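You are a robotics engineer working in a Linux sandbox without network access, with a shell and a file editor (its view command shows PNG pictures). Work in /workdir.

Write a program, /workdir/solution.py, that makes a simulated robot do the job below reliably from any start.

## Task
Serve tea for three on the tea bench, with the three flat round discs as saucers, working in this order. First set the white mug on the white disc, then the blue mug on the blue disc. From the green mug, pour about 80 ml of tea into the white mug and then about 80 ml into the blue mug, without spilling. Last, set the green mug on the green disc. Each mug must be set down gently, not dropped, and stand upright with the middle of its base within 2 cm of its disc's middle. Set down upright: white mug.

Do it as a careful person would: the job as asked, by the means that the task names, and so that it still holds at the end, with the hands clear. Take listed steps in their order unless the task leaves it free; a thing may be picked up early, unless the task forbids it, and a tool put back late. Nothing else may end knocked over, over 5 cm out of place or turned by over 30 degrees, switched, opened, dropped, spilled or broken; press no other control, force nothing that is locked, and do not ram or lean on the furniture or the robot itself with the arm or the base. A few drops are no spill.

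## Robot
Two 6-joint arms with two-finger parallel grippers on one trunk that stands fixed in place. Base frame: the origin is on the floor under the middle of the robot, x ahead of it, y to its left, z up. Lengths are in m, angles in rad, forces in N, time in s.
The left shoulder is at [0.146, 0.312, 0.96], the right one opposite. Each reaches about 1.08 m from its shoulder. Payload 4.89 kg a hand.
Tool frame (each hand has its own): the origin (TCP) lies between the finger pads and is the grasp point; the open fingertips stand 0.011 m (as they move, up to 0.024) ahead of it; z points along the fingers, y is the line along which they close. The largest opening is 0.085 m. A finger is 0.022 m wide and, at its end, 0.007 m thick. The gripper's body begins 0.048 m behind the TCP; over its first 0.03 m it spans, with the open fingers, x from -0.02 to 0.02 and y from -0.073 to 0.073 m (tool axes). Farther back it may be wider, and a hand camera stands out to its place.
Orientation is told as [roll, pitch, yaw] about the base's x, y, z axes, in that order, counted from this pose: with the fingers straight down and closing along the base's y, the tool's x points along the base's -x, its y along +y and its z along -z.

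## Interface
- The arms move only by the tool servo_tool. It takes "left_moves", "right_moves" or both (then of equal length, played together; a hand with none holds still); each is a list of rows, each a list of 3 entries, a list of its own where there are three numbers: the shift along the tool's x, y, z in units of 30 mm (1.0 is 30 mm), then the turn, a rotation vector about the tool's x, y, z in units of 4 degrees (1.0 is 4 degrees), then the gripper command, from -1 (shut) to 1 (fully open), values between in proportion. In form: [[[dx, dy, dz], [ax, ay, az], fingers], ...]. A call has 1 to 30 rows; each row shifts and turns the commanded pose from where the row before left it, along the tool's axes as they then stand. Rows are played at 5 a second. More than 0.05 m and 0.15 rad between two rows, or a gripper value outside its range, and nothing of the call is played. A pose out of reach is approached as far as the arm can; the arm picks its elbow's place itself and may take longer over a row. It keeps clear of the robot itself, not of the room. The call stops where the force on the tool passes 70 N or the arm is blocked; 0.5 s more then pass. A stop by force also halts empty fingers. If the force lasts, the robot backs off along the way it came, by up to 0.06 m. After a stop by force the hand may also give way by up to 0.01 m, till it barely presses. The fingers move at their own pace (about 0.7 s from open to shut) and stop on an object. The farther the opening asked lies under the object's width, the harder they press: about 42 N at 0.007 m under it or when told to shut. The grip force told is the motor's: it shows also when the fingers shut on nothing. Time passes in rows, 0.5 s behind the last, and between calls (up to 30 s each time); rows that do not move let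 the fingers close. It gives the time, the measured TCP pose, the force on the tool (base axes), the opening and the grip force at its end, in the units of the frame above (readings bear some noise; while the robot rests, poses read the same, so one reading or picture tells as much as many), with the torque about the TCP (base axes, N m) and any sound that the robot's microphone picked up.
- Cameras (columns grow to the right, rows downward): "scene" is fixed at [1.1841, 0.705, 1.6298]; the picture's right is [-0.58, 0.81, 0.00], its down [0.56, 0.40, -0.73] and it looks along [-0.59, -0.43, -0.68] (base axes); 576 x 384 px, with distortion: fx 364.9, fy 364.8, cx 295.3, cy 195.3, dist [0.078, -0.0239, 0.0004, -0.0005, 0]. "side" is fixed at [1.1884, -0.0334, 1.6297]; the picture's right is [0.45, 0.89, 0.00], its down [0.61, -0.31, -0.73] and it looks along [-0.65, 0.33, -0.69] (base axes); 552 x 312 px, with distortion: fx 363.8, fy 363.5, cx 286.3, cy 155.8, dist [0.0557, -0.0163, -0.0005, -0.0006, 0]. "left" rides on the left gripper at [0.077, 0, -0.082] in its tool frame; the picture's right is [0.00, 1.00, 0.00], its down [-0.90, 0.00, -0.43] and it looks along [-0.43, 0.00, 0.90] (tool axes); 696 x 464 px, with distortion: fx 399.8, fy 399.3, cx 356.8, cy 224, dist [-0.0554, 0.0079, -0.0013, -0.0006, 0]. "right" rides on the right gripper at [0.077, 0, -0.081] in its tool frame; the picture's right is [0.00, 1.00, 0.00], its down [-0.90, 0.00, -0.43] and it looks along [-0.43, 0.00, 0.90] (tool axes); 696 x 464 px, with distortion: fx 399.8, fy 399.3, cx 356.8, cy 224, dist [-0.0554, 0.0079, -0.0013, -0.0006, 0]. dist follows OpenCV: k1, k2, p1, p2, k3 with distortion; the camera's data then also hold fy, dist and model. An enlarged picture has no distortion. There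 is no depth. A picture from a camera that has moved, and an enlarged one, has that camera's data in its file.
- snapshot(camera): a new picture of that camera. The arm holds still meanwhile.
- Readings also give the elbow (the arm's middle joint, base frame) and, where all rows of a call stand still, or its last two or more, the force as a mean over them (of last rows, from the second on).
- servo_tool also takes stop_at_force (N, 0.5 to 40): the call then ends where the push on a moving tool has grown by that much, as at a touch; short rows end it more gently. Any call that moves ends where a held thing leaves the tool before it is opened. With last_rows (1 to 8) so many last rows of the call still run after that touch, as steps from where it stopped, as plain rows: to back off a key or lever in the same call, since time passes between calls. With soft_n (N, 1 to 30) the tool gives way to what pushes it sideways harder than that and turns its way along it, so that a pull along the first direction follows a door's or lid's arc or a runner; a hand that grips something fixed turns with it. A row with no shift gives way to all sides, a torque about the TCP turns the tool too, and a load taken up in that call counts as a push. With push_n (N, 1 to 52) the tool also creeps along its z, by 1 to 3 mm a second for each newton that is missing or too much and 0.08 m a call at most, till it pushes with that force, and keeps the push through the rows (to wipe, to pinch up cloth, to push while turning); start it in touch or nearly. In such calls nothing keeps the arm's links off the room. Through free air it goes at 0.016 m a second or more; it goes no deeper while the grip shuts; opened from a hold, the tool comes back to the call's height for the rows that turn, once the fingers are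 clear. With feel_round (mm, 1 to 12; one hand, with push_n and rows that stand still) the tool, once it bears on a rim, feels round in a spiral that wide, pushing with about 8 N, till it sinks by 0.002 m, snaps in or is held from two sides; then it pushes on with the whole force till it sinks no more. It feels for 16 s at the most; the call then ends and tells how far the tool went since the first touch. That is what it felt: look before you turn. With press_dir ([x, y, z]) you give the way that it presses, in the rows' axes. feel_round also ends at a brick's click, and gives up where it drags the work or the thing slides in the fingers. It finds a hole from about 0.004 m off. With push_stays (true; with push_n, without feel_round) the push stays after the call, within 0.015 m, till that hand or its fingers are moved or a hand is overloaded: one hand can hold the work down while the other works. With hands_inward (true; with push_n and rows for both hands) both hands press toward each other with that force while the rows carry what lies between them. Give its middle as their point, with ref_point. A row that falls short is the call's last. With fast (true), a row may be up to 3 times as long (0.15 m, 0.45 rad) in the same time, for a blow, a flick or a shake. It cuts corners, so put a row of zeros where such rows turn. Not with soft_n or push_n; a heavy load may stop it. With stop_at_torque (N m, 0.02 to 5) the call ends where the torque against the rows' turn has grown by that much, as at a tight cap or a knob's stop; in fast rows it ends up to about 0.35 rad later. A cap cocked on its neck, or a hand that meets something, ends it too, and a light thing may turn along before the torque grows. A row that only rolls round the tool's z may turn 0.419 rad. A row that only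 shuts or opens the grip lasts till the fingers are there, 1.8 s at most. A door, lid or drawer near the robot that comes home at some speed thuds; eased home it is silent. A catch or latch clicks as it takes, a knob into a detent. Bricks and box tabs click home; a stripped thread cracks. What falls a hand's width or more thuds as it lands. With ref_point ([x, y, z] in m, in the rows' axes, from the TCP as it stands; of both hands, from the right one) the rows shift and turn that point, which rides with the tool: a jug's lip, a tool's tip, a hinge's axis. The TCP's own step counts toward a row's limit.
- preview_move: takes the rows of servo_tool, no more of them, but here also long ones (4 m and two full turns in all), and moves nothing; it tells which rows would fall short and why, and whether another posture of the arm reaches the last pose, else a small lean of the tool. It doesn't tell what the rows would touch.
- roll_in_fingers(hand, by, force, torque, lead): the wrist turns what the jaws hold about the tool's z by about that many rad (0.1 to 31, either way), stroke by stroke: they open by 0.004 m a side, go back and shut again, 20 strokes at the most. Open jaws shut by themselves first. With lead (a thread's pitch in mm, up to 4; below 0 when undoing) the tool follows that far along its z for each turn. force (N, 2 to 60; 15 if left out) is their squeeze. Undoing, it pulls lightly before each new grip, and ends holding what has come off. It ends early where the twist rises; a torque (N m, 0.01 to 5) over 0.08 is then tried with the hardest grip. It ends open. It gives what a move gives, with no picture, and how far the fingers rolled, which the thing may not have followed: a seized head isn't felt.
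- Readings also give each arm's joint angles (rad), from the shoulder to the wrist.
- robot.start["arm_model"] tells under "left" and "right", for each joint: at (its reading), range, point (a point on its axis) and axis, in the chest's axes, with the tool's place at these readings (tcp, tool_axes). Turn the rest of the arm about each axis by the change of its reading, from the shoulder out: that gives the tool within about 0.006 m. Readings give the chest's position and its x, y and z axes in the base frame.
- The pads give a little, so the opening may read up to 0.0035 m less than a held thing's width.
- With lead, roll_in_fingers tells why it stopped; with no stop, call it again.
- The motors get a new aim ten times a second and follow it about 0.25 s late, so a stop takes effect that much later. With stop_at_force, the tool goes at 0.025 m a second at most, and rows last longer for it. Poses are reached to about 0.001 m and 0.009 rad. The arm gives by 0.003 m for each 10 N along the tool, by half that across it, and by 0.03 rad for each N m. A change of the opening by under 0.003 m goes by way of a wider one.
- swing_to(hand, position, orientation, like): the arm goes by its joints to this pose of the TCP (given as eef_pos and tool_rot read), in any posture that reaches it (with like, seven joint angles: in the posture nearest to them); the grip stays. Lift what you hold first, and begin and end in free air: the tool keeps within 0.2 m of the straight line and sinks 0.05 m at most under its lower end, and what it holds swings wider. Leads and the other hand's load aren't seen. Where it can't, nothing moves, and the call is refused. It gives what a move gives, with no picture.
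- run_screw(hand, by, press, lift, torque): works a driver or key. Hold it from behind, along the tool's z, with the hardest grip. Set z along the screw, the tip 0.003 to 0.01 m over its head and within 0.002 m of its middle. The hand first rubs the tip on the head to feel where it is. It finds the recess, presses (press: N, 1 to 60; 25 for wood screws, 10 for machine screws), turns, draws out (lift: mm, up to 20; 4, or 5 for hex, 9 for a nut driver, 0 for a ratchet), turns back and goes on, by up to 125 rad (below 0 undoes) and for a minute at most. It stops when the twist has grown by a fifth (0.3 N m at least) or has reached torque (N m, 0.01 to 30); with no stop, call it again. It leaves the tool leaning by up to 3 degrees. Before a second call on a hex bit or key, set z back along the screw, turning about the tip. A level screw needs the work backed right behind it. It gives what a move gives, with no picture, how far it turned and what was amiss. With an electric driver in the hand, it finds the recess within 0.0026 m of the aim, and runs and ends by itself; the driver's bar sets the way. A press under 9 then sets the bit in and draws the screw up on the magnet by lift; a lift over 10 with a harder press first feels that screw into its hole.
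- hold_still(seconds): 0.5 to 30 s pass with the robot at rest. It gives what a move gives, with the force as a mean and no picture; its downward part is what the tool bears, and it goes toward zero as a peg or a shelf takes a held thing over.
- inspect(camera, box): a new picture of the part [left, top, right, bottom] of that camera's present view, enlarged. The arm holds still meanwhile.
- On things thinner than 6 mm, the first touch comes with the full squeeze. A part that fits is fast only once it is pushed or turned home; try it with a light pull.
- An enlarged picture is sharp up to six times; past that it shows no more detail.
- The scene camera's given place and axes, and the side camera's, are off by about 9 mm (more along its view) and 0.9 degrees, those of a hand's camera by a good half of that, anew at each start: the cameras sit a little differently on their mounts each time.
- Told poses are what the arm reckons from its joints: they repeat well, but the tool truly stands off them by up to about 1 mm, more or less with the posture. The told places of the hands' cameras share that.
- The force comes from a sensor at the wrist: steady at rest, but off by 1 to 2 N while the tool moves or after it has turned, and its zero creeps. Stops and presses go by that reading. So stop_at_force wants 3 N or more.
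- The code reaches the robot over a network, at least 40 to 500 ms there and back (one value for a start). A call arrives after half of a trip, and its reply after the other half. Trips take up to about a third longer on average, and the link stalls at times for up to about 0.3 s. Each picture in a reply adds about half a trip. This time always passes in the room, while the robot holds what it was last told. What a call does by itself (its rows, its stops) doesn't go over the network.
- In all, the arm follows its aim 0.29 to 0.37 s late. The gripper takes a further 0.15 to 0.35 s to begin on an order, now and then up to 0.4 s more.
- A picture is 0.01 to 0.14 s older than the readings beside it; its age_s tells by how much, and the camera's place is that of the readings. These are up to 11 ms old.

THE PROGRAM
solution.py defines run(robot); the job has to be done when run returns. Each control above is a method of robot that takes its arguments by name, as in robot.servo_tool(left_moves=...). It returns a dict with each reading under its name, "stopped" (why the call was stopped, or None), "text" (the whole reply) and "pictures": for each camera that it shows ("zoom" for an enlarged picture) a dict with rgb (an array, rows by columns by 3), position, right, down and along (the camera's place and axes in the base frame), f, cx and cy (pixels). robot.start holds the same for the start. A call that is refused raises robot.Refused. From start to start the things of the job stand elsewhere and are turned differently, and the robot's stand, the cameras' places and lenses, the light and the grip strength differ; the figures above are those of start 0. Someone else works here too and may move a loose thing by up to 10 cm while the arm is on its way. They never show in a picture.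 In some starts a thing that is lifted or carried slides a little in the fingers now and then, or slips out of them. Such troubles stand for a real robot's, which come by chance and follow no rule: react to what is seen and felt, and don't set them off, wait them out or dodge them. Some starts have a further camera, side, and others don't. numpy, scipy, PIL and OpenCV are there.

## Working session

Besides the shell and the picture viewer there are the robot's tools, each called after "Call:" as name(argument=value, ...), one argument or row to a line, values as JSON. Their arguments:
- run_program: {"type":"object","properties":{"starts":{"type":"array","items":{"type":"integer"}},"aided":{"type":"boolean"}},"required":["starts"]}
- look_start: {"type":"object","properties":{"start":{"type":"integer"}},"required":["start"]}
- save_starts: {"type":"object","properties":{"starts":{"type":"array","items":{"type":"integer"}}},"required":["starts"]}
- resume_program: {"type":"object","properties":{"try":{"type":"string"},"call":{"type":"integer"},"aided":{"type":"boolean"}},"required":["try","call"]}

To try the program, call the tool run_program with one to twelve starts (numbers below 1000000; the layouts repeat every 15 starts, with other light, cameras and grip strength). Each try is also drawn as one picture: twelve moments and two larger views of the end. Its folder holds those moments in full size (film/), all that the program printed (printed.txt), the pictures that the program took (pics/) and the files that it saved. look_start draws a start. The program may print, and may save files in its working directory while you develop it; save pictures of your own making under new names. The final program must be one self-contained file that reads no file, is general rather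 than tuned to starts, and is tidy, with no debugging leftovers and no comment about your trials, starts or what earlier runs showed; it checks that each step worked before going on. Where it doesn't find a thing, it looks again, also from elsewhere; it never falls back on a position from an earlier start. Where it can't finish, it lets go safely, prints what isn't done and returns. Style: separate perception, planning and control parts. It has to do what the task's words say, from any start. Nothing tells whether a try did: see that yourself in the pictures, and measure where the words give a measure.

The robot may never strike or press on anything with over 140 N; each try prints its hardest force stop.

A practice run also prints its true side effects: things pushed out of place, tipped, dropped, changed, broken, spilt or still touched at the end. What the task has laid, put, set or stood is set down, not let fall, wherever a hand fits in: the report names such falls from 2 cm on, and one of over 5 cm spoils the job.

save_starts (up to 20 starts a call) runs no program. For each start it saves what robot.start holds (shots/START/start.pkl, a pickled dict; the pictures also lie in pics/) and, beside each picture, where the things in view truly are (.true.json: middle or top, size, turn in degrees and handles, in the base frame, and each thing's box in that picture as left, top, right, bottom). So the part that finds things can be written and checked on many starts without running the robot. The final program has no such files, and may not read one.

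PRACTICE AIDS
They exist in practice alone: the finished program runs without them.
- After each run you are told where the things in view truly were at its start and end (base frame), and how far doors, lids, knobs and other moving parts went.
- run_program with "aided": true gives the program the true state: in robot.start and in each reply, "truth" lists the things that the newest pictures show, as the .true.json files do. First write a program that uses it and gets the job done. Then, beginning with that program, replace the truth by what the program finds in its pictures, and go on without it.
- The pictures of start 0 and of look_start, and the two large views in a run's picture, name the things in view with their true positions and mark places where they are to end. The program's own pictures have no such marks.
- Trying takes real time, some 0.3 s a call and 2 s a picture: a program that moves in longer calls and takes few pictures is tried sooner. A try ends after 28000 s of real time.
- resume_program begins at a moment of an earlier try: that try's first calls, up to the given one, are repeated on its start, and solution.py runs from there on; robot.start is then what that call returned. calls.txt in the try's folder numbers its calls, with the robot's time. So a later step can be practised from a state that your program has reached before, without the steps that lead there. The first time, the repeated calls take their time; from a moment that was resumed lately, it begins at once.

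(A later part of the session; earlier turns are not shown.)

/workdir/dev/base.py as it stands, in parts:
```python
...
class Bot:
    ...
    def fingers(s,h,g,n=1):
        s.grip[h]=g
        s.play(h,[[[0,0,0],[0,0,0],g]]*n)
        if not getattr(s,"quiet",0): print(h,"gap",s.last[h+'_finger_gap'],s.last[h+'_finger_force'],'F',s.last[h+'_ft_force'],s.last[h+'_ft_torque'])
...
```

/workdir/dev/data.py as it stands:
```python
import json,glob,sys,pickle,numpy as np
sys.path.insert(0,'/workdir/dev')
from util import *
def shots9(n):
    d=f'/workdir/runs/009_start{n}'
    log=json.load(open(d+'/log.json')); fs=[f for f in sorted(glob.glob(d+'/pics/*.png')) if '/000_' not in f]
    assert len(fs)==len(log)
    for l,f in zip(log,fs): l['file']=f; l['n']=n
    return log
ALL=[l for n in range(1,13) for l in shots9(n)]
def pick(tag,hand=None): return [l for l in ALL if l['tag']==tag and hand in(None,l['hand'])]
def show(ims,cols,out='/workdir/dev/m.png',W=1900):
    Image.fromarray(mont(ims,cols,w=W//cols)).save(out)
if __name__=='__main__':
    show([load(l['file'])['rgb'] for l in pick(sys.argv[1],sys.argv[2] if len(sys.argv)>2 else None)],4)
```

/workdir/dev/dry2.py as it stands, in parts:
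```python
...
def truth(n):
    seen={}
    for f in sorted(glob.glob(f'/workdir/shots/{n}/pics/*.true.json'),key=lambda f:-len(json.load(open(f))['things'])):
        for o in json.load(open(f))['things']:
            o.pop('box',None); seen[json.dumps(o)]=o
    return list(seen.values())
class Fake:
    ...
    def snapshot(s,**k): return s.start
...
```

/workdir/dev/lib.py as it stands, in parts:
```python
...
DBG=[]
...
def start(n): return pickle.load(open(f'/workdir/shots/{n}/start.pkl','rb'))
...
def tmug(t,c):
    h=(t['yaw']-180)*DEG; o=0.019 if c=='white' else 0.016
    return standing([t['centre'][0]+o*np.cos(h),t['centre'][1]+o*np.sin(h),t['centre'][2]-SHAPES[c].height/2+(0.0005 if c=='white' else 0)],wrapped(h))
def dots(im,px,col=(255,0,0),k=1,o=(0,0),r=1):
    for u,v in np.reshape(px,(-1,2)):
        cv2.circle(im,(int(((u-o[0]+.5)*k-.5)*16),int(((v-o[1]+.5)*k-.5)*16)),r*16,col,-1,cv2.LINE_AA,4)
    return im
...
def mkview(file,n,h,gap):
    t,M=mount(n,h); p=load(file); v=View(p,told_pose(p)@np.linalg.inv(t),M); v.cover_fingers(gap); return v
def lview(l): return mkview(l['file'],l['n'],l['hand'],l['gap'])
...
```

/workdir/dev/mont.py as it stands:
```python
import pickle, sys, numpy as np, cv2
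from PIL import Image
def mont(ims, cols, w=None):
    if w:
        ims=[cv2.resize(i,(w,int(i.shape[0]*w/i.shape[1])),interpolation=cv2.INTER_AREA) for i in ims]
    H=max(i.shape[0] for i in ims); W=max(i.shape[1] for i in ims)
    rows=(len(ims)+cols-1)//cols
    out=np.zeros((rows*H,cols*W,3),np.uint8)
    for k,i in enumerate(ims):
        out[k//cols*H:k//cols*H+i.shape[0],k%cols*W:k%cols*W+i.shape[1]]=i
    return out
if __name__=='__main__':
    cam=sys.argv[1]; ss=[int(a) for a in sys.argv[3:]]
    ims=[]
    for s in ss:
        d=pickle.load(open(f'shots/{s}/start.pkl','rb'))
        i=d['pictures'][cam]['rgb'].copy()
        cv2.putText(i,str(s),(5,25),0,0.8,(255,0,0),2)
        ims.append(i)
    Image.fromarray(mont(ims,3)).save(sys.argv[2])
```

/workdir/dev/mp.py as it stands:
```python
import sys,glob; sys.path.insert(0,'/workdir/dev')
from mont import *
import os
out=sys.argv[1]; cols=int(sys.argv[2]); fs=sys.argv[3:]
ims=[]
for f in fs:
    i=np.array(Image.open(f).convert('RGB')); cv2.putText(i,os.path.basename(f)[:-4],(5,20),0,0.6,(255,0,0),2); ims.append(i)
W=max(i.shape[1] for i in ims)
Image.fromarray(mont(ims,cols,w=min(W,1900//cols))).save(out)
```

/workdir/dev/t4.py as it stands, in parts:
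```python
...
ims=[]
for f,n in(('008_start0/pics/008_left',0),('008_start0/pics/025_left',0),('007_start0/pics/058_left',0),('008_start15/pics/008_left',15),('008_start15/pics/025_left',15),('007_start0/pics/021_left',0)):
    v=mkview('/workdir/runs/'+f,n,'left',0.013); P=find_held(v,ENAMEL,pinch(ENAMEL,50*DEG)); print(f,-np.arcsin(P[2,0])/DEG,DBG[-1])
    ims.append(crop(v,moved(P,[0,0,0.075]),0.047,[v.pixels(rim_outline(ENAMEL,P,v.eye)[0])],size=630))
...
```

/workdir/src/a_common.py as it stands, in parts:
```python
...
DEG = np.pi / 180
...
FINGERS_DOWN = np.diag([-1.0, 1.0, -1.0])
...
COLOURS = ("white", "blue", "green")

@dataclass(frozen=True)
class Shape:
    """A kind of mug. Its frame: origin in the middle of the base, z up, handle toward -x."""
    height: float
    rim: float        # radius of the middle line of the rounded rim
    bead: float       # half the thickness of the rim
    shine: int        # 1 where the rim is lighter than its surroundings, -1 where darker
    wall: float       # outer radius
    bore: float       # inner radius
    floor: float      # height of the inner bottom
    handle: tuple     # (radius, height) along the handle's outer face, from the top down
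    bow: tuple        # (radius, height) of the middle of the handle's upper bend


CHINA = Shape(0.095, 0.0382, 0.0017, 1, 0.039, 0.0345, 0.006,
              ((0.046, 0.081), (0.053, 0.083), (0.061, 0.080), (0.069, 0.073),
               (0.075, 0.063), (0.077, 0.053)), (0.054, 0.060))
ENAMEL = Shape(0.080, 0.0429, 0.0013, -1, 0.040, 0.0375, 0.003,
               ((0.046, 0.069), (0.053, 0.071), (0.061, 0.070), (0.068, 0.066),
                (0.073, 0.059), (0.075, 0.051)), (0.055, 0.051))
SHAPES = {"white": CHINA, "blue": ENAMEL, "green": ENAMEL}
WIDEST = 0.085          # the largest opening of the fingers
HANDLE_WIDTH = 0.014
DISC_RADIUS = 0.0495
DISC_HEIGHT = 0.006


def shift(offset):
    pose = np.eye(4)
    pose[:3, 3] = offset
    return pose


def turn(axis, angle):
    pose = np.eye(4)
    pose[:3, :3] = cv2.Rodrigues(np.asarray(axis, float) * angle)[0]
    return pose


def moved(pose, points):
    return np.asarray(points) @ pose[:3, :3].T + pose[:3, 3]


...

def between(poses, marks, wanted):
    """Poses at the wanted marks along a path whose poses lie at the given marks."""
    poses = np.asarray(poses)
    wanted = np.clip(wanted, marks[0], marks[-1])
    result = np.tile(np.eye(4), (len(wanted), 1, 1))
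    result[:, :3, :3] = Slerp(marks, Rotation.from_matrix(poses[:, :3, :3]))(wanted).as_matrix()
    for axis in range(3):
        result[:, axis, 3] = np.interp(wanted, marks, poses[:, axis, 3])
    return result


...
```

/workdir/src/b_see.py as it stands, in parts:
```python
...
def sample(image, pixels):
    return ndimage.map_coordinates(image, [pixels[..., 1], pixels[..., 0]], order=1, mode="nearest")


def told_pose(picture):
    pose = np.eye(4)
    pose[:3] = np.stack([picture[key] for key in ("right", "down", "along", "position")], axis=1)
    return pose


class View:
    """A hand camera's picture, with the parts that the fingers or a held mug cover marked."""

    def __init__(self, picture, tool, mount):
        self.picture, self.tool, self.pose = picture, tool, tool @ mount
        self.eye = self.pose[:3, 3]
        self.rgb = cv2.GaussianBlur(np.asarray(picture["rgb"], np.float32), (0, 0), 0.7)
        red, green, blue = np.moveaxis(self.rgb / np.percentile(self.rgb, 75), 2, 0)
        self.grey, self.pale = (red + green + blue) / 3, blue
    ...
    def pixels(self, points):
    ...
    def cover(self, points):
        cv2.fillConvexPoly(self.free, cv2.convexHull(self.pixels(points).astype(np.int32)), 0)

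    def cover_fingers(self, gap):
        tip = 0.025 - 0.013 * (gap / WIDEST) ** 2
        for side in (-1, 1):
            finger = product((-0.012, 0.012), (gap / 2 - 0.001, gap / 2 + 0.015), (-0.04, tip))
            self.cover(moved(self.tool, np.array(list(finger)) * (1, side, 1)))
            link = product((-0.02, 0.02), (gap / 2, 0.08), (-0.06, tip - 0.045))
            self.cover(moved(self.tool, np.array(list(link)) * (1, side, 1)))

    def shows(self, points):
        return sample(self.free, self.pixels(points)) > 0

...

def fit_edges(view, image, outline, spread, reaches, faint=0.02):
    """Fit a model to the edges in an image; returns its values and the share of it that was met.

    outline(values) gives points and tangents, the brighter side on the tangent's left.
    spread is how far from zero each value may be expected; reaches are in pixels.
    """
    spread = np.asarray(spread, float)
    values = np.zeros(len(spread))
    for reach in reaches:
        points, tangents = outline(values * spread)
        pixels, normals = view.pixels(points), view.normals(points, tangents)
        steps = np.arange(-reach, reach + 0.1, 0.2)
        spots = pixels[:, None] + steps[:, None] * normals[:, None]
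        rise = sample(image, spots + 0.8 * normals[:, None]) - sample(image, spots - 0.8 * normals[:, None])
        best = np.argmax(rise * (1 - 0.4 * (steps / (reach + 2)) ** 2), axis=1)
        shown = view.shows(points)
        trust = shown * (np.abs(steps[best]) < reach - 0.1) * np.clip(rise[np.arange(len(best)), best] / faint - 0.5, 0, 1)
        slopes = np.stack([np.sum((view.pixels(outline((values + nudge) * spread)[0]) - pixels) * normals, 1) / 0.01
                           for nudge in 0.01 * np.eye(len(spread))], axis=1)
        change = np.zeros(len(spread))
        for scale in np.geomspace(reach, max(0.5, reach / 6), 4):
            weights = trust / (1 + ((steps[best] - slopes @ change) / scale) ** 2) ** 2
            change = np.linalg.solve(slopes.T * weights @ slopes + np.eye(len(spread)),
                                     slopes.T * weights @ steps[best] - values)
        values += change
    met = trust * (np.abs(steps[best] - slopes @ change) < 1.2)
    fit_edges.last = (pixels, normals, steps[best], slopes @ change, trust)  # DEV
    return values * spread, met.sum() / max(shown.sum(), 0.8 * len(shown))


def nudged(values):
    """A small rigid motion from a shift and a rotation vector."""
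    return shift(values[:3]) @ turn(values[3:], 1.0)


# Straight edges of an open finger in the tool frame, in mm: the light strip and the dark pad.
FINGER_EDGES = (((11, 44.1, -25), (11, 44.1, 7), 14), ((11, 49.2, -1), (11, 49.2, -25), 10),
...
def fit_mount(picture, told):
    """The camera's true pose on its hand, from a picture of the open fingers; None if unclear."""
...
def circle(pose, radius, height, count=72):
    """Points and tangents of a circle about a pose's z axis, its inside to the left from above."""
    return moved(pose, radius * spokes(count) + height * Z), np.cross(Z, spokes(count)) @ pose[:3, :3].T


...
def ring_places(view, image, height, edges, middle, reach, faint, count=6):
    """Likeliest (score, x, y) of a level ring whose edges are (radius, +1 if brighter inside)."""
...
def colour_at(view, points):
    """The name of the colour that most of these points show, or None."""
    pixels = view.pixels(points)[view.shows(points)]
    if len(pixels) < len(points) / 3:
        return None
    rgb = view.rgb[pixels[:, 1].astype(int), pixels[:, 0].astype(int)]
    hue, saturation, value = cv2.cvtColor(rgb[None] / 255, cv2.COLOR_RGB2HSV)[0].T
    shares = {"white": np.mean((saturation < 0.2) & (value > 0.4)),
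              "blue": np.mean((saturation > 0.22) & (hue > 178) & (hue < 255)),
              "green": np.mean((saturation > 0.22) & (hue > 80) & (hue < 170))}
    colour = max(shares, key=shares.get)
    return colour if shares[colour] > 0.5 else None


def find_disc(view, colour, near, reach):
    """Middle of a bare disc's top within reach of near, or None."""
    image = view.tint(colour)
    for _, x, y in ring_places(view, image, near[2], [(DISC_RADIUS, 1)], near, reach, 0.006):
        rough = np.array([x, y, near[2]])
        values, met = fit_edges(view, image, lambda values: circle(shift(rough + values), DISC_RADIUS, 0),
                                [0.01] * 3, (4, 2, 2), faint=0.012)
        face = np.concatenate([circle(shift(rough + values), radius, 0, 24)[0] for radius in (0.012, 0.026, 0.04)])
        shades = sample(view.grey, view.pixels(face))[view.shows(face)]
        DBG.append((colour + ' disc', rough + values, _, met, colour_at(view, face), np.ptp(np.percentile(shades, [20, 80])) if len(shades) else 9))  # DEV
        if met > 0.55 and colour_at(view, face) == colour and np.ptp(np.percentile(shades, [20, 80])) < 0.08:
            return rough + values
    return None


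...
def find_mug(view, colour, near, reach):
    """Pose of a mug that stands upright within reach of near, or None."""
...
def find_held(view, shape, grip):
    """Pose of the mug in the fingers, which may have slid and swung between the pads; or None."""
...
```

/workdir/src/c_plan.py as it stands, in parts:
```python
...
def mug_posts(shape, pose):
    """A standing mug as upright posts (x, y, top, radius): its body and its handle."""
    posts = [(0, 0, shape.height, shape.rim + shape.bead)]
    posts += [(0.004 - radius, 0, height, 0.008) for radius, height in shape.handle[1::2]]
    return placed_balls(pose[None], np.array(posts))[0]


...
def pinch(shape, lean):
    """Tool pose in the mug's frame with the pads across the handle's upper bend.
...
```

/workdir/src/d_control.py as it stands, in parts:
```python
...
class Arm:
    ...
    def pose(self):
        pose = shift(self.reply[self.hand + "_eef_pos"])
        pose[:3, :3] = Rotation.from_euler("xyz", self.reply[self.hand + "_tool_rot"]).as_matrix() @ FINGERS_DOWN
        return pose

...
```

View /workdir/dev/m.png

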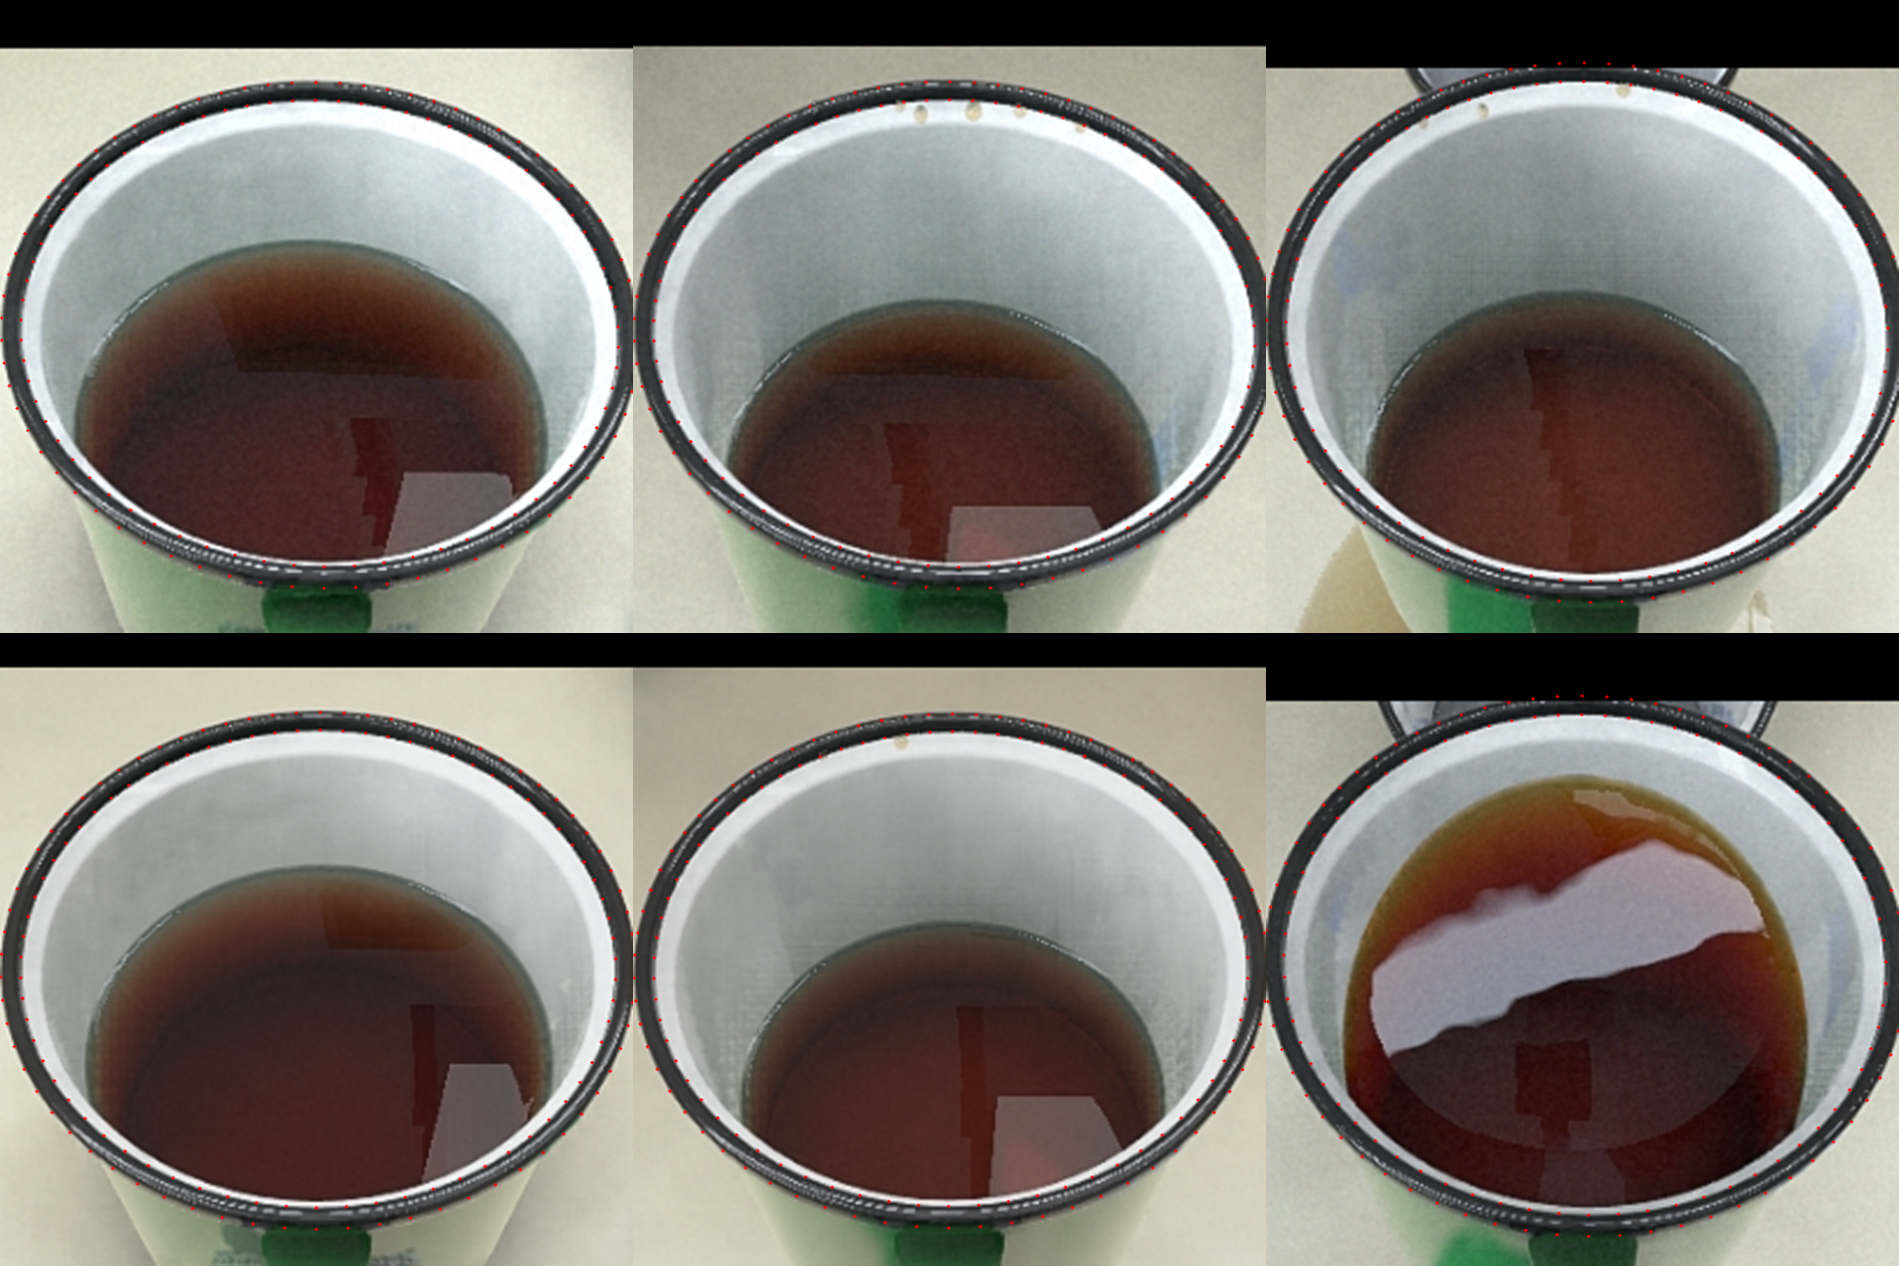

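```bash
cd /workdir && cat >> src/b_see.py <<'EOF'


def shore(shape, pose, level):
    """Points and tangents where a level surface, this high on a mug's axis, meets its wall."""
    points, tangents = circle(pose, shape.bore, level)
    excess = points[:, 2] - moved(pose, level * Z)[2]
    return points - np.outer(excess / pose[2, 2], pose[:3, 2]), -tangents


def through_mouth(shape, pose, eye, points):
    """Which of these points inside a mug can be seen from the eye."""
    eye, points = (moved(np.linalg.inv(pose), each) for each in (eye, points))
    crossing = points + (eye - points) * (shape.height - points[..., 2:]) / (eye[2] - points[..., 2:])
    return np.linalg.norm(crossing[..., :2], axis=-1) < shape.bore - 0.002


def tea_volume(view, shape, pose):
    """Millilitres in a mug that is nearly upright, from the tea's edge on the wall; or None."""
    levels = np.arange(shape.floor + 0.004, shape.height - 0.01, 0.0002)
    points = np.array([shore(shape, pose, level)[0] for level in levels])
    shown = view.shows(points) & through_mouth(shape, pose, view.eye, points)
    shade = np.log(sample(view.pale, view.pixels(points)) + 0.15)
    step = np.clip(shade[6:] - shade[:-6], -0.3, 0.3) * (shown[6:] & shown[:-6])
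    score = ndimage.gaussian_filter1d(step.sum(axis=1) / np.maximum(shown[:-6].sum(axis=1), 14), 1)
    DBG.append(score)  # DEV
    if score.max() < 0.1:
        return None
    return np.pi * shape.bore ** 2 * (levels[np.argmax(score) + 3] - shape.floor) * 1e6
EOF
cd dev; cat > t5.py <<'EOF'
from lib import *
from dataclasses import replace
def fitlev(v,sh,P,lev,sg=1,faint=0.02):
    keep=through_mouth(sh,P,v.eye,shore(sh,P,lev)[0])
    def out(x):
        a,b=shore(replace(sh,bore=sh.bore+x[1]),P,lev+x[0]); return a[keep],sg*b[keep]
    x,met=fit_edges(v,v.pale,out,[.005,.003],(5,3,2,2),faint); return np.r_[(lev+x[0])*1000,(sh.bore+x[1])*1000,met,keep.sum()]
for f,n in(('008_start0/pics/008_left',0),('008_start0/pics/025_left',0),('007_start0/pics/011_left',0),('007_start0/pics/058_left',0),('008_start15/pics/008_left',15),('008_start15/pics/025_left',15)):
    v=mkview('/workdir/runs/'+f,n,'left',0.013); P=find_held(v,ENAMEL,pinch(ENAMEL,50*DEG)); V=tea_volume(v,ENAMEL,P)
    lev=V/1e6/np.pi/ENAMEL.bore**2+ENAMEL.floor
    print(f,V,DBG[-1].max(),fitlev(v,ENAMEL,P,lev))
for f in('002_start0/pics/008_left','002_start0/pics/009_zoom','007_start0/pics/007_left'):
    v=mkview('/workdir/runs/'+f,0,'left',0.085); t=[t for t in __import__('dry2').truth(0) if 'mug' in t['name']][2]
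    P=find_mug(v,'green',tmug(t,'green')[:3,3],0.1); V=tea_volume(v,ENAMEL,P); lev=V/1e6/np.pi/ENAMEL.bore**2+ENAMEL.floor
    print(f,V,DBG[-1].max(),fitlev(v,ENAMEL,P,lev))
for l in ALL:
    if l['tag'] not in('survey','look blue') or l['hand']!='left': continue
    v=lview(l); P=find_mug(v,'green',tmug(l['truth']['green mug'],'green')[:3,3],0.05)
    if P is None: continue
    V=tea_volume(v,ENAMEL,P); print(l['n'],l['tag'],V and round(V),DBG[-1].max().round(2),V and fitlev(v,ENAMEL,P,V/1e6/np.pi/ENAMEL.bore**2+ENAMEL.floor))
EOF
python -W ignore t5.py; cd ..; python dev/mp.py dev/m.png 3 runs/003_start0/pics/*zoom.png
```

```text
008_start0/pics/008_left 216.47536878642134 0.2038248339326419 [50.05 39.33  0.83 36.  ]
008_start0/pics/025_left 146.67310701447323 0.19769130354720676 [34.82 38.84  0.91 33.  ]
007_start0/pics/011_left 218.24251465406556 0.1834887825989252 [50.43 39.15  0.87 38.  ]
007_start0/pics/058_left 127.23450247038645 0.14766924508646279 [30.33 38.75  0.86 35.  ]
008_start15/pics/008_left 217.35894172024348 0.20343986624347593 [50.24 39.28  0.89 37.  ]
008_start15/pics/025_left 150.20739874976175 0.17824733970433893 [35.45 38.75  0.91 35.  ]
002_start0/pics/008_left 221.7768063893541 0.11773612948797306 [50.26 39.15  0.85 39.  ]
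002_start0/pics/009_zoom 221.7768063893541 0.13934752227062752 [50.   39.28  0.95 39.  ]
007_start0/pics/007_left 217.35894172024348 0.18902874693596283 [50.07 39.31  0.82 34.  ]
1 survey None 0.09 None
2 survey None 0.1 None
3 survey None 0.05 None
4 survey None 0.09 None
5 survey 214 0.13 [51.63 37.92  1.   28.  ]
5 look blue 219 0.18 [50.6  39.02  1.   32.  ]
6 survey None 0.1 None
7 survey None 0.08 None
8 survey None 0.09 None
9 survey None 0.05 None
10 survey 218 0.12 [52.   38.05  1.   30.  ]
11 survey None 0.09 None
12 survey 211 0.11 [51.5  37.72  1.   29.  ]
```

View /workdir/dev/m.png

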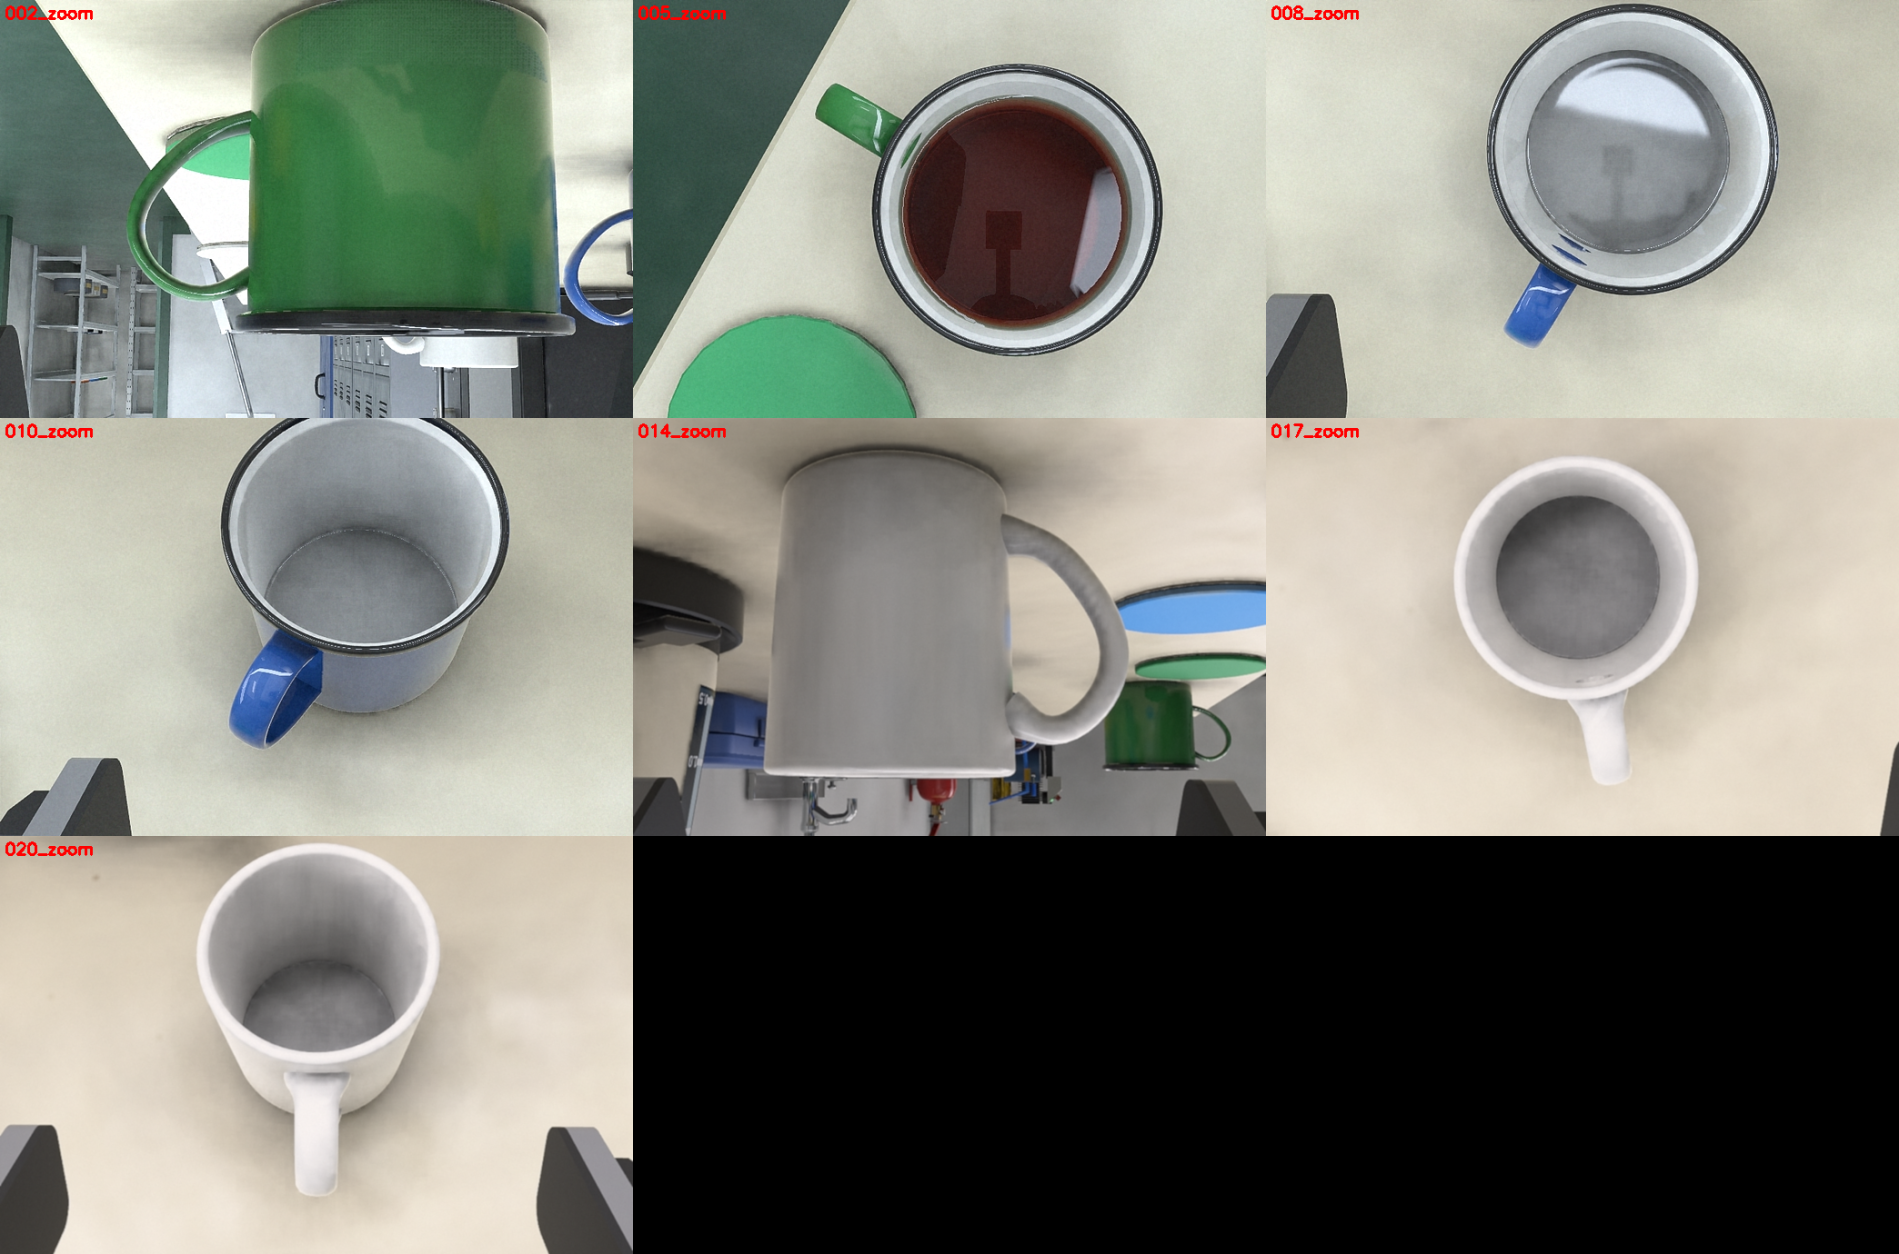

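```bash
cd /workdir/dev; cat > t6.py <<'EOF'
exec(open('t5.py').read().split("for f,n in")[0])
import dry2
T=[t for t in dry2.truth(0) if 'mug' in t['name']]
for f,c,h,sg in(('008_zoom','blue','left',1),('010_zoom','blue','left',1),('017_zoom','white','right',1),('020_zoom','white','right',1)):
    v=mkview('/workdir/runs/003_start0/pics/'+f,0,h,0.085); sh=SHAPES[c]
    P=find_mug(v,c,tmug(T[COLOURS.index(c)],c)[:3,3],0.05)
    print(f,P[:3,3]*1000,tmug(T[COLOURS.index(c)],c)[:3,3]*1000,fitlev(v,sh,P,sh.floor,sg,0.005))
for c in('white','blue'):
    o=[]
    for l in pick('look '+c):
        v=lview(l); P=find_mug(v,c,tmug(l['truth'][c+' mug'],c)[:3,3],0.05); o.append(fitlev(v,SHAPES[c],P,SHAPES[c].floor,1,0.005))
    print(c,np.median(o,0),np.std(o,0))
EOF
python -W ignore t6.py; cd ..; for n in 1 2 3 5 6; do grep -E "^(in|lifted)" runs/009_start$n/printed.txt | sed 's/aim err.*gap//' | tr '\n' ' '; echo; done; head -c 1500 runs/008_start0/printed.txt;  head -c 1500 runs/005_start0/printed.txt
```

```text
008_zoom [852.8  474.66 799.75] [855. 477. 800.] [ 6.44 37.51  0.49 72.  ]
010_zoom [852.92 474.92 799.21] [855. 477. 800.] [ 1.   38.69  1.   30.  ]
017_zoom [815.88 125.6  799.29] [815. 127. 800.] [ 5.35 34.33  0.92 72.  ]
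020_zoom [817.25 125.56 798.56] [815. 127. 800.] [ 8.54 33.36  0.69 29.  ]
white [ 6.09 35.31  0.7  24.  ] [1.32 0.45 0.07 0.96]
blue [ 5.76 39.74  0.86 29.  ] [1.43 0.51 0.1  0.69]
in 32.3  0.0473 0.1 F [-0.4, -0.2, -0.1] lifted 36.5  0.014 36.4 F [-0.1, 0.0, -3.8] in 67.3  0.0473 0.1 F [0.2, -0.3, 0.0] lifted 71.6  0.0127 37.0 F [0.4, -0.2, -2.3] 
in 27.4  0.0473 0.1 F [-0.2, 0.1, -0.4] lifted 31.1  0.014 25.7 F [-0.3, -0.5, -3.3] in 54.9  0.0473 0.1 F [0.3, 0.0, -0.2] lifted 58.8  0.0129 25.5 F [0.0, -0.1, -2.4] 
in 19.8  0.0473 0.1 F [-0.6, 0.3, 0.1] lifted 23.3  0.0137 36.9 F [0.1, 0.4, -3.1] in 51.6  0.0473 0.1 F [0.3, 0.2, 0.2] lifted 55.2  0.0127 37.5 F [0.3, 0.2, -2.0] 
in 28.2  0.0472 0.1 F [-0.1, 0.4, 0.3] lifted 32.1  0.0141 45.2 F [0.1, -0.1, -3.0] in 58.4  0.0472 0.1 F [0.0, -0.1, -0.4] lifted 62.2  0.0128 44.8 F [0.1, 0.0, -2.6] 
in 23.4  0.0473 0.0 F [-0.2, -0.1, 0.0] lifted 27.8  0.0141 36.0 F [0.4, -0.4, -3.5] in 51.6  0.0473 0.0 F [-0.1, -0.1, -0.4] lifted 55.8  0.0128 35.8 F [-0.2, -0.4, -1.6] 
free wall 14.9 sim 8.2
grip wall 30.1 sim 14.9
pic wall 32.6 sim 14.9
carry wall 50.6 sim 20.6
F [1.0, -2.19, -0.36]
pic wall 104.5 sim 28.4
tilt wall 132.7 sim 30.8
pic wall 136.2 sim 30.8
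hold wall 165.0 sim 33.5
F [1.14, -2.04, 0.66]
back wall 202.7 sim 39.2
2 pics wall 208.5 sim 39.2
left t 4.9 err [0.0005 0.0003 0.0004] [0.03 0.29 0.  ] q [-0.478, 0.115, 0.0, 1.429, 1.539, 1.574, 1.92] F [-0.2, -1.3, 3.6] [0.22, -0.17, 0.2] gap 0.0852 0.0
left t 7.8 err [ 0.0009 -0.0002 -0.0003] [ 0.22 -0.28 -0.02] q [-0.836, 0.262, 0.0, 2.347, 3.129, 1.072, 2.438] F [0.3, -2.4, 3.8] [0.33, 0.21, 0.39] gap 0.0852 0.1
left t 9.4 err [-0.0001 -0.0003 -0.0004] [ 0.04  0.01 -0.17] q [-0.77, 0.45, 0.0, 2.269, 3.262, 1.107, 2.501] F [0.5, -2.8, 3.4] [0.35, 0.18, 0.46] gap 0.0852 0.1
left t 10.3 err [-0.0002 -0.0002  0.0005] [ 0.09 -0.11 -0.02] q [-0.77, 0.447, 0.0, 2.269, 3.26, 1.105, 2.501] F [0.3, -2.6, 3.4] [0.33, 0.13, 0.44] gap 0.0852 0.0
left gap 0.0128 41.3 F [-0.6, -2.7, 3.9] [0.34, 0.27, 0.36]
left t 13.9 err [-0.0002  0.     -0.0006] [-0.22  0.29  0.19] q [-0.768, 0.407, 0.0, 2.262, 3.206, 1.11, 2.506] F [0.6, -2.3, 0.6] [0.32, 0.39, 0.43] gap 0.0128 41.5
RES 40 0.068 0.052 tilt 9 9 [0.798, 0.896] 0.0128
left t 21.2 err [-0.0007  0.0002  0.0006] [ 0.13 -0.22 -0.38] q [-0.771, 0.442, 0.0, 2.269, 3.255, 1.103, 2.496] F [-0.2, -1.8, 3.8] [0.27, 0.13, 0.4] gap 0.0128 42.4
left gap 0.0428 0.1 F [0.8, -2.1, 3.6] [0.31, 0.24, 0.39]
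left t 23.4 err [ 0.0002 -0.0004 -0.0003] [ 0.18 -0.11  0.24] q [-0.759, 0.435, 0.0, 2.258, 3.245, 1.114, 2.517] F [0.2, -2.2, 3.5] [0.31, 0.16, 0.37] gap 0.0428 0.0
left t 24.3 err [ 0.0002 -0.0003  0.0008] [-0.13  0.24  0.21] q [-0.759, 0.429, 0.0, 2.255, 3.227, 1.115, 2.515] F [0.9, -2.4, 3.0] [0.33, 0.2, 0.41] gap 0.0428 0.0
left gap 0.0124 4
```

```bash
cd /workdir && python - <<'EOF'
s=open('src/a_common.py').read()
a=s.index("@dataclass"); b=s.index("def shift")
s=s[:a]+'''@dataclass(frozen=True)
class Shape:
    """A kind of mug. Its frame: origin in the middle of the base, z up, handle toward -x."""
    height: float
    rim: float        # radius of the middle line of the rounded rim
    bead: float       # half the thickness of the rim
    shine: int        # 1 where the rim is lighter than its surroundings, -1 where darker
    bore: float       # inner radius at the base
    floor: float      # height of the inner bottom
    handle: tuple     # (radius, height) along the handle's outer face, from the top down
    bow: tuple        # (radius, height) of the middle of the handle's upper bend

    @property
    def radius(self):
        return self.rim + self.bead

    def bore_at(self, height):
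        return self.bore + 0.025 * height

    def millilitres(self, level):
        return 1e6 * np.pi * self.bore_at((self.floor + level) / 2) ** 2 * (level - self.floor)


CHINA = Shape(0.095, 0.0382, 0.0017, 1, 0.034, 0.006,
              ((0.046, 0.081), (0.053, 0.083), (0.061, 0.080), (0.069, 0.073),
               (0.075, 0.063), (0.077, 0.053)), (0.054, 0.060))
ENAMEL = Shape(0.080, 0.0429, 0.0013, -1, 0.038, 0.003,
               ((0.046, 0.069), (0.053, 0.071), (0.061, 0.070), (0.068, 0.066),
                (0.073, 0.059), (0.075, 0.051)), (0.054, 0.051))
SHAPES = {"white": CHINA, "blue": ENAMEL, "green": ENAMEL}
HANDLE_WIDTH = 0.014
DISC_RADIUS = 0.0495
DISC_HEIGHT = 0.006
WIDEST = 0.085          # the largest opening of the fingers


'''+s[b:]
s=s.replace('''def moved(''','''def nudged(values):
    """A rigid motion from a shift and a rotation vector."""
    return shift(values[:3]) @ turn(values[3:], 1.0)


def moved(''')
open('src/a_common.py','w').write(s)
s=open('src/b_see.py').read()
a=s.index("def nudged"); b=s.index("# Straight edges"); s=s[:a]+s[b:]
s=s.replace("def fit_edges(view, image, outline, spread, reaches, faint=0.02):","def fit_edges(view, image, outline, spread, reaches, faint=0.02, least=0.8):").replace("0.8 * len(shown))","least * len(shown))")
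s=s.replace("""    spread is how far from zero each value may be expected; reaches are in pixels.
""","""    spread is how far from zero each value may be expected; reaches are in pixels.
    Hidden parts count as missed once less than the share `least` of the outline shows.
""")
s=s.replace("[0.01] * 3, (4, 2, 2), faint=0.012)","[0.01, 0.01, 0.002], (4, 2, 2), faint=0.012, least=0.45)")
s=s.replace("for radius in (0.012, 0.026, 0.04)])\n        shades = sample(view.grey, view.pixels(face))[view.shows(face)]","for radius in (0.015, 0.03, 0.045)])\n        face = face[view.shows(face)]\n        shades = sample(view.grey, view.pixels(face))")
s=s.replace("if met > 0.55 and colour_at(view, face) == colour and np.ptp(np.percentile(shades, [20, 80])) < 0.08:","if met > 0.62 and colour_at(view, face) == colour and np.ptp(np.percentile(shades, [20, 80])) < 0.12:")
s=s.replace("if len(pixels) < len(points) / 3:","if len(pixels) < 5:")
s=s.replace("circle(pose, shape.bore, level)","circle(pose, shape.bore_at(level), level)").replace("< shape.bore - 0.002","< shape.bore")
s=s.replace("np.pi * shape.bore ** 2 * (levels[np.argmax(score) + 3] - shape.floor) * 1e6","shape.millilitres(levels[np.argmax(score) + 3])")
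s=s.replace("if score.max() < 0.1:","if score.max() < 0.07:")
s=s.replace('''    def shows(self''','''    def cover_mug(self, shape, pose):
        self.cover(np.r_[circle(pose, shape.radius + 0.002, shape.height)[0], circle(pose, shape.bore + 0.005, 0)[0]])
        handle = product((-shape.bore, -shape.handle[-1][0]), (-0.009, 0.009), (0.03, shape.handle[1][1]))
        self.cover(moved(pose, list(handle)))

    def shows(self''')
s+='''

class Camera:
    """The camera on one hand. It learns how it sits on its mount from the open fingers."""

    def __init__(self, robot, hand):
        self.robot, self.hand = robot, hand
        picture = robot.start["pictures"][hand]
        self.told = np.linalg.inv(tool_pose(robot.start, hand)) @ told_pose(picture)
        self.mount = fit_mount(picture, self.told)

    def view(self, gap):
        picture = self.robot.snapshot(camera=self.hand)["pictures"][self.hand]
        if self.mount is None and gap > WIDEST - 0.001:
            self.mount = fit_mount(picture, self.told)
        view = View(picture, told_pose(picture) @ np.linalg.inv(self.told),
                    self.told if self.mount is None else self.mount)
        view.cover_fingers(gap)
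        return view


def field_of(view, height):
    """Middle and reach of the part of a level plane that a view covers well."""
    distance = (height - view.eye[2]) / view.pose[2, 2]
    return view.eye + distance * view.pose[:3, 2], 0.8 * distance


def find_bench(view):
    """Height of the bench, from the apparent size of a coloured disc; or None."""
    rings = [(*ring, height) for height in view.eye[2] - np.geomspace(0.3, 0.75, 20)
             for ring in ring_places(view, view.vivid, height, [(DISC_RADIUS, 1)], *field_of(view, height), 0.05, 1)]
    for (_, *place), colour in product(sorted(rings, reverse=True)[:3], ("blue", "green")):
        for _ in range(3):
            place = None if place is None else find_disc(view, colour, place, 0.02)
        if place is not None:
            return place[2] - DISC_HEIGHT
    return None


class Scene:
    """What is known of the bench. Things are keyed (colour, "mug" or "disc")."""
    THINGS = tuple((colour, kind) for kind in ("mug", "disc") for colour in COLOURS)

    def __init__(self):
        self.bench = None
        self.poses = {}
        self.ranges = {}                    # from how far each thing was measured
        self.clutter = np.zeros((0, 4))     # posts round whatever else stands on the bench
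        self.spots = np.zeros((0, 3))       # places on the bench with room for a mug

    def missing(self):
        return [thing for thing in self.THINGS if thing not in self.poses]

    def forget(self, thing):
        self.poses.pop(thing, None)

    def update(self, view, held=None):
        """Take in a view; returns the things seen in it. Discs are sought round the known mugs."""
        if self.bench is None:
            self.bench = find_bench(view)
        seen = []
        if self.bench is None:
            return seen
        standing_mugs = [colour for colour in COLOURS if colour != held]
        for colour in standing_mugs:
            if self.note((colour, "mug"), view, find_mug, self.bench + DISC_HEIGHT / 2):
                seen.append((colour, "mug"))
        for colour in standing_mugs:
            if (colour, "mug") in self.poses:
                view.cover_mug(SHAPES[colour], self.poses[colour, "mug"])
        for colour in COLOURS:
            if self.note((colour, "disc"), view, find_disc, self.bench + DISC_HEIGHT):
                seen.append((colour, "disc"))
        return seen

    def note(self, thing, view, finder, height):
        """Seek one thing; keep the new pose if it was seen from nearer or has plainly moved."""
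        old = self.poses.get(thing)
        near, reach = field_of(view, height) if old is None else (np.r_[old[:2, 3], height], 0.13)
        pose = finder(view, thing[0], near, reach)
        if pose is None:
            return False
        distance = np.linalg.norm(pose[:3, 3] - view.eye)
        if old is None or distance < max(0.35, self.ranges[thing]) or gap_between(old, pose) > 0.025 * distance:
            self.poses[thing], self.ranges[thing] = pose, distance
        return True

    def chart(self, views):
        """Mark the free bench and the dark things on it, such as appliances, from wide views."""
        pitch = 0.01
        cells = np.stack(np.meshgrid(np.arange(0.2, 1.3, pitch), np.arange(-1.1, 1.1, pitch), [self.bench],
                                     indexing="ij"), axis=-1)[:, :, 0]
        light, dark = np.zeros((2, *cells.shape[:2]))
        for view in views:
            for colour in COLOURS:
                view.cover_mug(SHAPES[colour], self.poses[colour, "mug"])
            pale = sample(view.rgb.min(axis=2) / np.percentile(view.rgb, 75), view.pixels(cells)) > 0.36
            light += view.shows(cells) & pale
            dark += view.shows(cells) & ~pale
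        taken = np.any([np.linalg.norm(cells - pose[:3, 3], axis=2) < 0.06 for pose in self.poses.values()], axis=0)
        labels = ndimage.label((light > dark) | taken)[0]
        top = labels == np.bincount(labels[taken]).argmax()
        outline = cv2.fillConvexPoly(np.zeros(top.shape, np.uint8), cv2.convexHull(cv2.findNonZero(np.uint8(top))), 1)
        blocked = ndimage.binary_erosion(outline, iterations=3) & ~top & (dark > 0)
        border = cells[blocked & ~ndimage.binary_erosion(blocked)]
        self.clutter = np.c_[border + 0.25 * Z, np.full(len(border), pitch / 2)]
        self.spots = cells[ndimage.distance_transform_edt(top) * pitch > 0.07]

    def posts(self, but):
        """Everything that stands on the bench but one mug, as posts (x, y, top, radius)."""
        return np.concatenate([self.clutter] + [mug_posts(SHAPES[colour], pose) for (colour, kind), pose
                                                in self.poses.items() if kind == "mug" and colour != but])

    def seated(self, colour):
        mug, disc = (self.poses.get((colour, kind)) for kind in ("mug", "disc"))
        return mug is not None and disc is not None and gap_between(mug, disc) < 0.013
'''
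s=s.replace('''class View:''','''def tool_pose(reply, hand):
    pose = shift(reply[hand + "_eef_pos"])
    pose[:3, :3] = Rotation.from_euler("xyz", reply[hand + "_tool_rot"]).as_matrix() @ FINGERS_DOWN
    return pose


class View:''')
s=s.replace('''    """Middle of a bare disc's top within reach of near, or None."""''','''    """Pose of a disc's top within reach of near, or None."""''').replace("            return rough + values\n","            return shift(rough + values)\n")
s=s.replace('''        for _ in range(3):
            place = None if place is None else find_disc(view, colour, place, 0.02)
        if place is not None:
            return place[2] - DISC_HEIGHT
''','''        disc = shift(place)
        for _ in range(3):
            disc = None if disc is None else find_disc(view, colour, disc[:3, 3], 0.02)
        if disc is not None:
            return disc[2, 3] - DISC_HEIGHT
''')
open('src/b_see.py','w').write(s)
s=open('src/a_common.py').read()
s=s.replace('''def between(''','''def gap_between(a, b):
    """Level distance between two poses."""
    return np.linalg.norm(a[:2, 3] - b[:2, 3])


def between(''')
open('src/a_common.py','w').write(s)
EOF
cd dev; cat > t7.py <<'EOF'
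from lib import *
import time
ims=[]
for n in range(1,13):
    S=Scene(); L=shots9(n); V=[]; t0=time.time()
    for l in L[:2]: V.append(lview(l)); S.update(V[-1])
    print(n,'bench %.4f'%S.bench,'missing',S.missing(),'%.1fs'%(time.time()-t0))
    for c,k in S.missing(): S.poses[c,k]=tmug(l['truth'][c+' mug'],c) if k=='mug' else shift(l['truth'][c+' disc']['centre']); S.ranges[c,k]=1
    S.chart(V)
    im=np.full((330,520,3),255,np.uint8); px=lambda P:np.c_[(1.1-P[:,1])*300,(1.4-P[:,0])*300]
    dots(im,px(S.spots),(200,230,200)); dots(im,px(S.clutter),(0,0,0)); dots(im,px(np.array([p[:3,3] for p in S.poses.values()])),(255,0,0),r=13); ims.append(im)
    for l in L[2:]:
        v=lview(l); tag,c=l['tag'].split(); held=c if tag in('held','hover') else None
        if held:
            P=find_held(v,SHAPES[c],pinch(SHAPES[c],np.arccos(-v.tool[2,2]))); v.cover_mug(SHAPES[c],P); S.poses[c,'mug']=P
        DBG.clear(); seen=S.update(v,held)
        for (cc,k) in seen:
            T=tmug(l['truth'][cc+' mug'],cc) if k=='mug' else shift(l['truth'][cc+' disc']['centre'])
            if gap_between(T,S.poses[cc,k])>0.005: print('   ',l['tag'],cc,k,(S.poses[cc,k]-T)[:3,3]*1000)
        if tag=='after' and (c,'disc') not in seen: print('   ',l['tag'],'disc not seen',[d[2:] for d in DBG if d[0]==c+' disc'][:1])
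show(ims,4)
EOF
python -W ignore t7.py
```

```text
1 bench 0.7918 missing [] 1.7s
    after white disc not seen [(np.float32(0.73094946), np.float64(0.9722222222222222), 'white', np.float64(0.18619829416275024))]
    hover blue white disc [ 2.17 -7.53 -4.86]
    after blue white disc [ 2.17 -7.53 -4.86]
2 bench 0.7970 missing [] 1.5s
    after white disc not seen [(np.float32(0.7277666), np.float64(0.9714285714285714), 'white', np.float64(0.13659220933914185))]
3 bench 0.7993 missing [] 1.6s
    after white disc not seen [(np.float32(0.7388423), np.float64(0.9444444444444444), 'white', np.float64(0.1259421586990357))]
4 bench 0.8056 missing [] 1.6s
    look white blue disc [-0.6  -5.27  5.79]
5 bench 0.8051 missing [] 1.5s
    look white blue disc [ 0.3  -5.62  7.79]
    after white disc not seen [(np.float32(0.6703186), np.float64(1.0), 'white', np.float64(0.18539202213287354))]
6 bench 0.7915 missing [] 1.6s
    after white disc not seen [(np.float32(0.69371885), np.float64(0.8285714285714286), 'white', np.float64(0.13825899362564087))]
    hover blue green disc [ 1.1   4.97 -4.17]
7 bench 0.8075 missing [] 1.5s
    held white blue disc [-1.64 -5.1   9.83]
    after white disc not seen [(np.float32(0.67405224), np.float64(0.9444444444444444), 'white', np.float64(0.18695853948593144))]
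    hover blue green disc [-4.67 -6.92  9.51]
    after blue green disc [-5.05 -5.54  9.11]
8 bench 0.7952 missing [] 1.5s
    after white disc not seen [(np.float32(0.7031395), np.float64(0.9714285714285714), 'white', np.float64(0.15419602394104004))]
9 bench 0.8002 missing [] 1.5s
    after white disc not seen [(np.float32(0.76863664), np.float64(0.9722222222222222), 'white', np.float64(0.12282469272613517))]
10 bench 0.7995 missing [] 1.6s
    after white disc not seen [(np.float32(0.7670078), np.float64(1.0), 'white', np.float64(0.2156996726989746))]
11 bench 0.7967 missing [] 1.5s
    after white disc not seen [(np.float32(0.70195955), np.float64(1.0), 'white', np.float64(0.13946685791015623))]
12 bench 0.7945 missing [] 1.9s
    after white disc not seen [(np.float32(0.7199906), np.float64(0.9142857142857143), 'white', np.float64(0.1843800187110901))]
```

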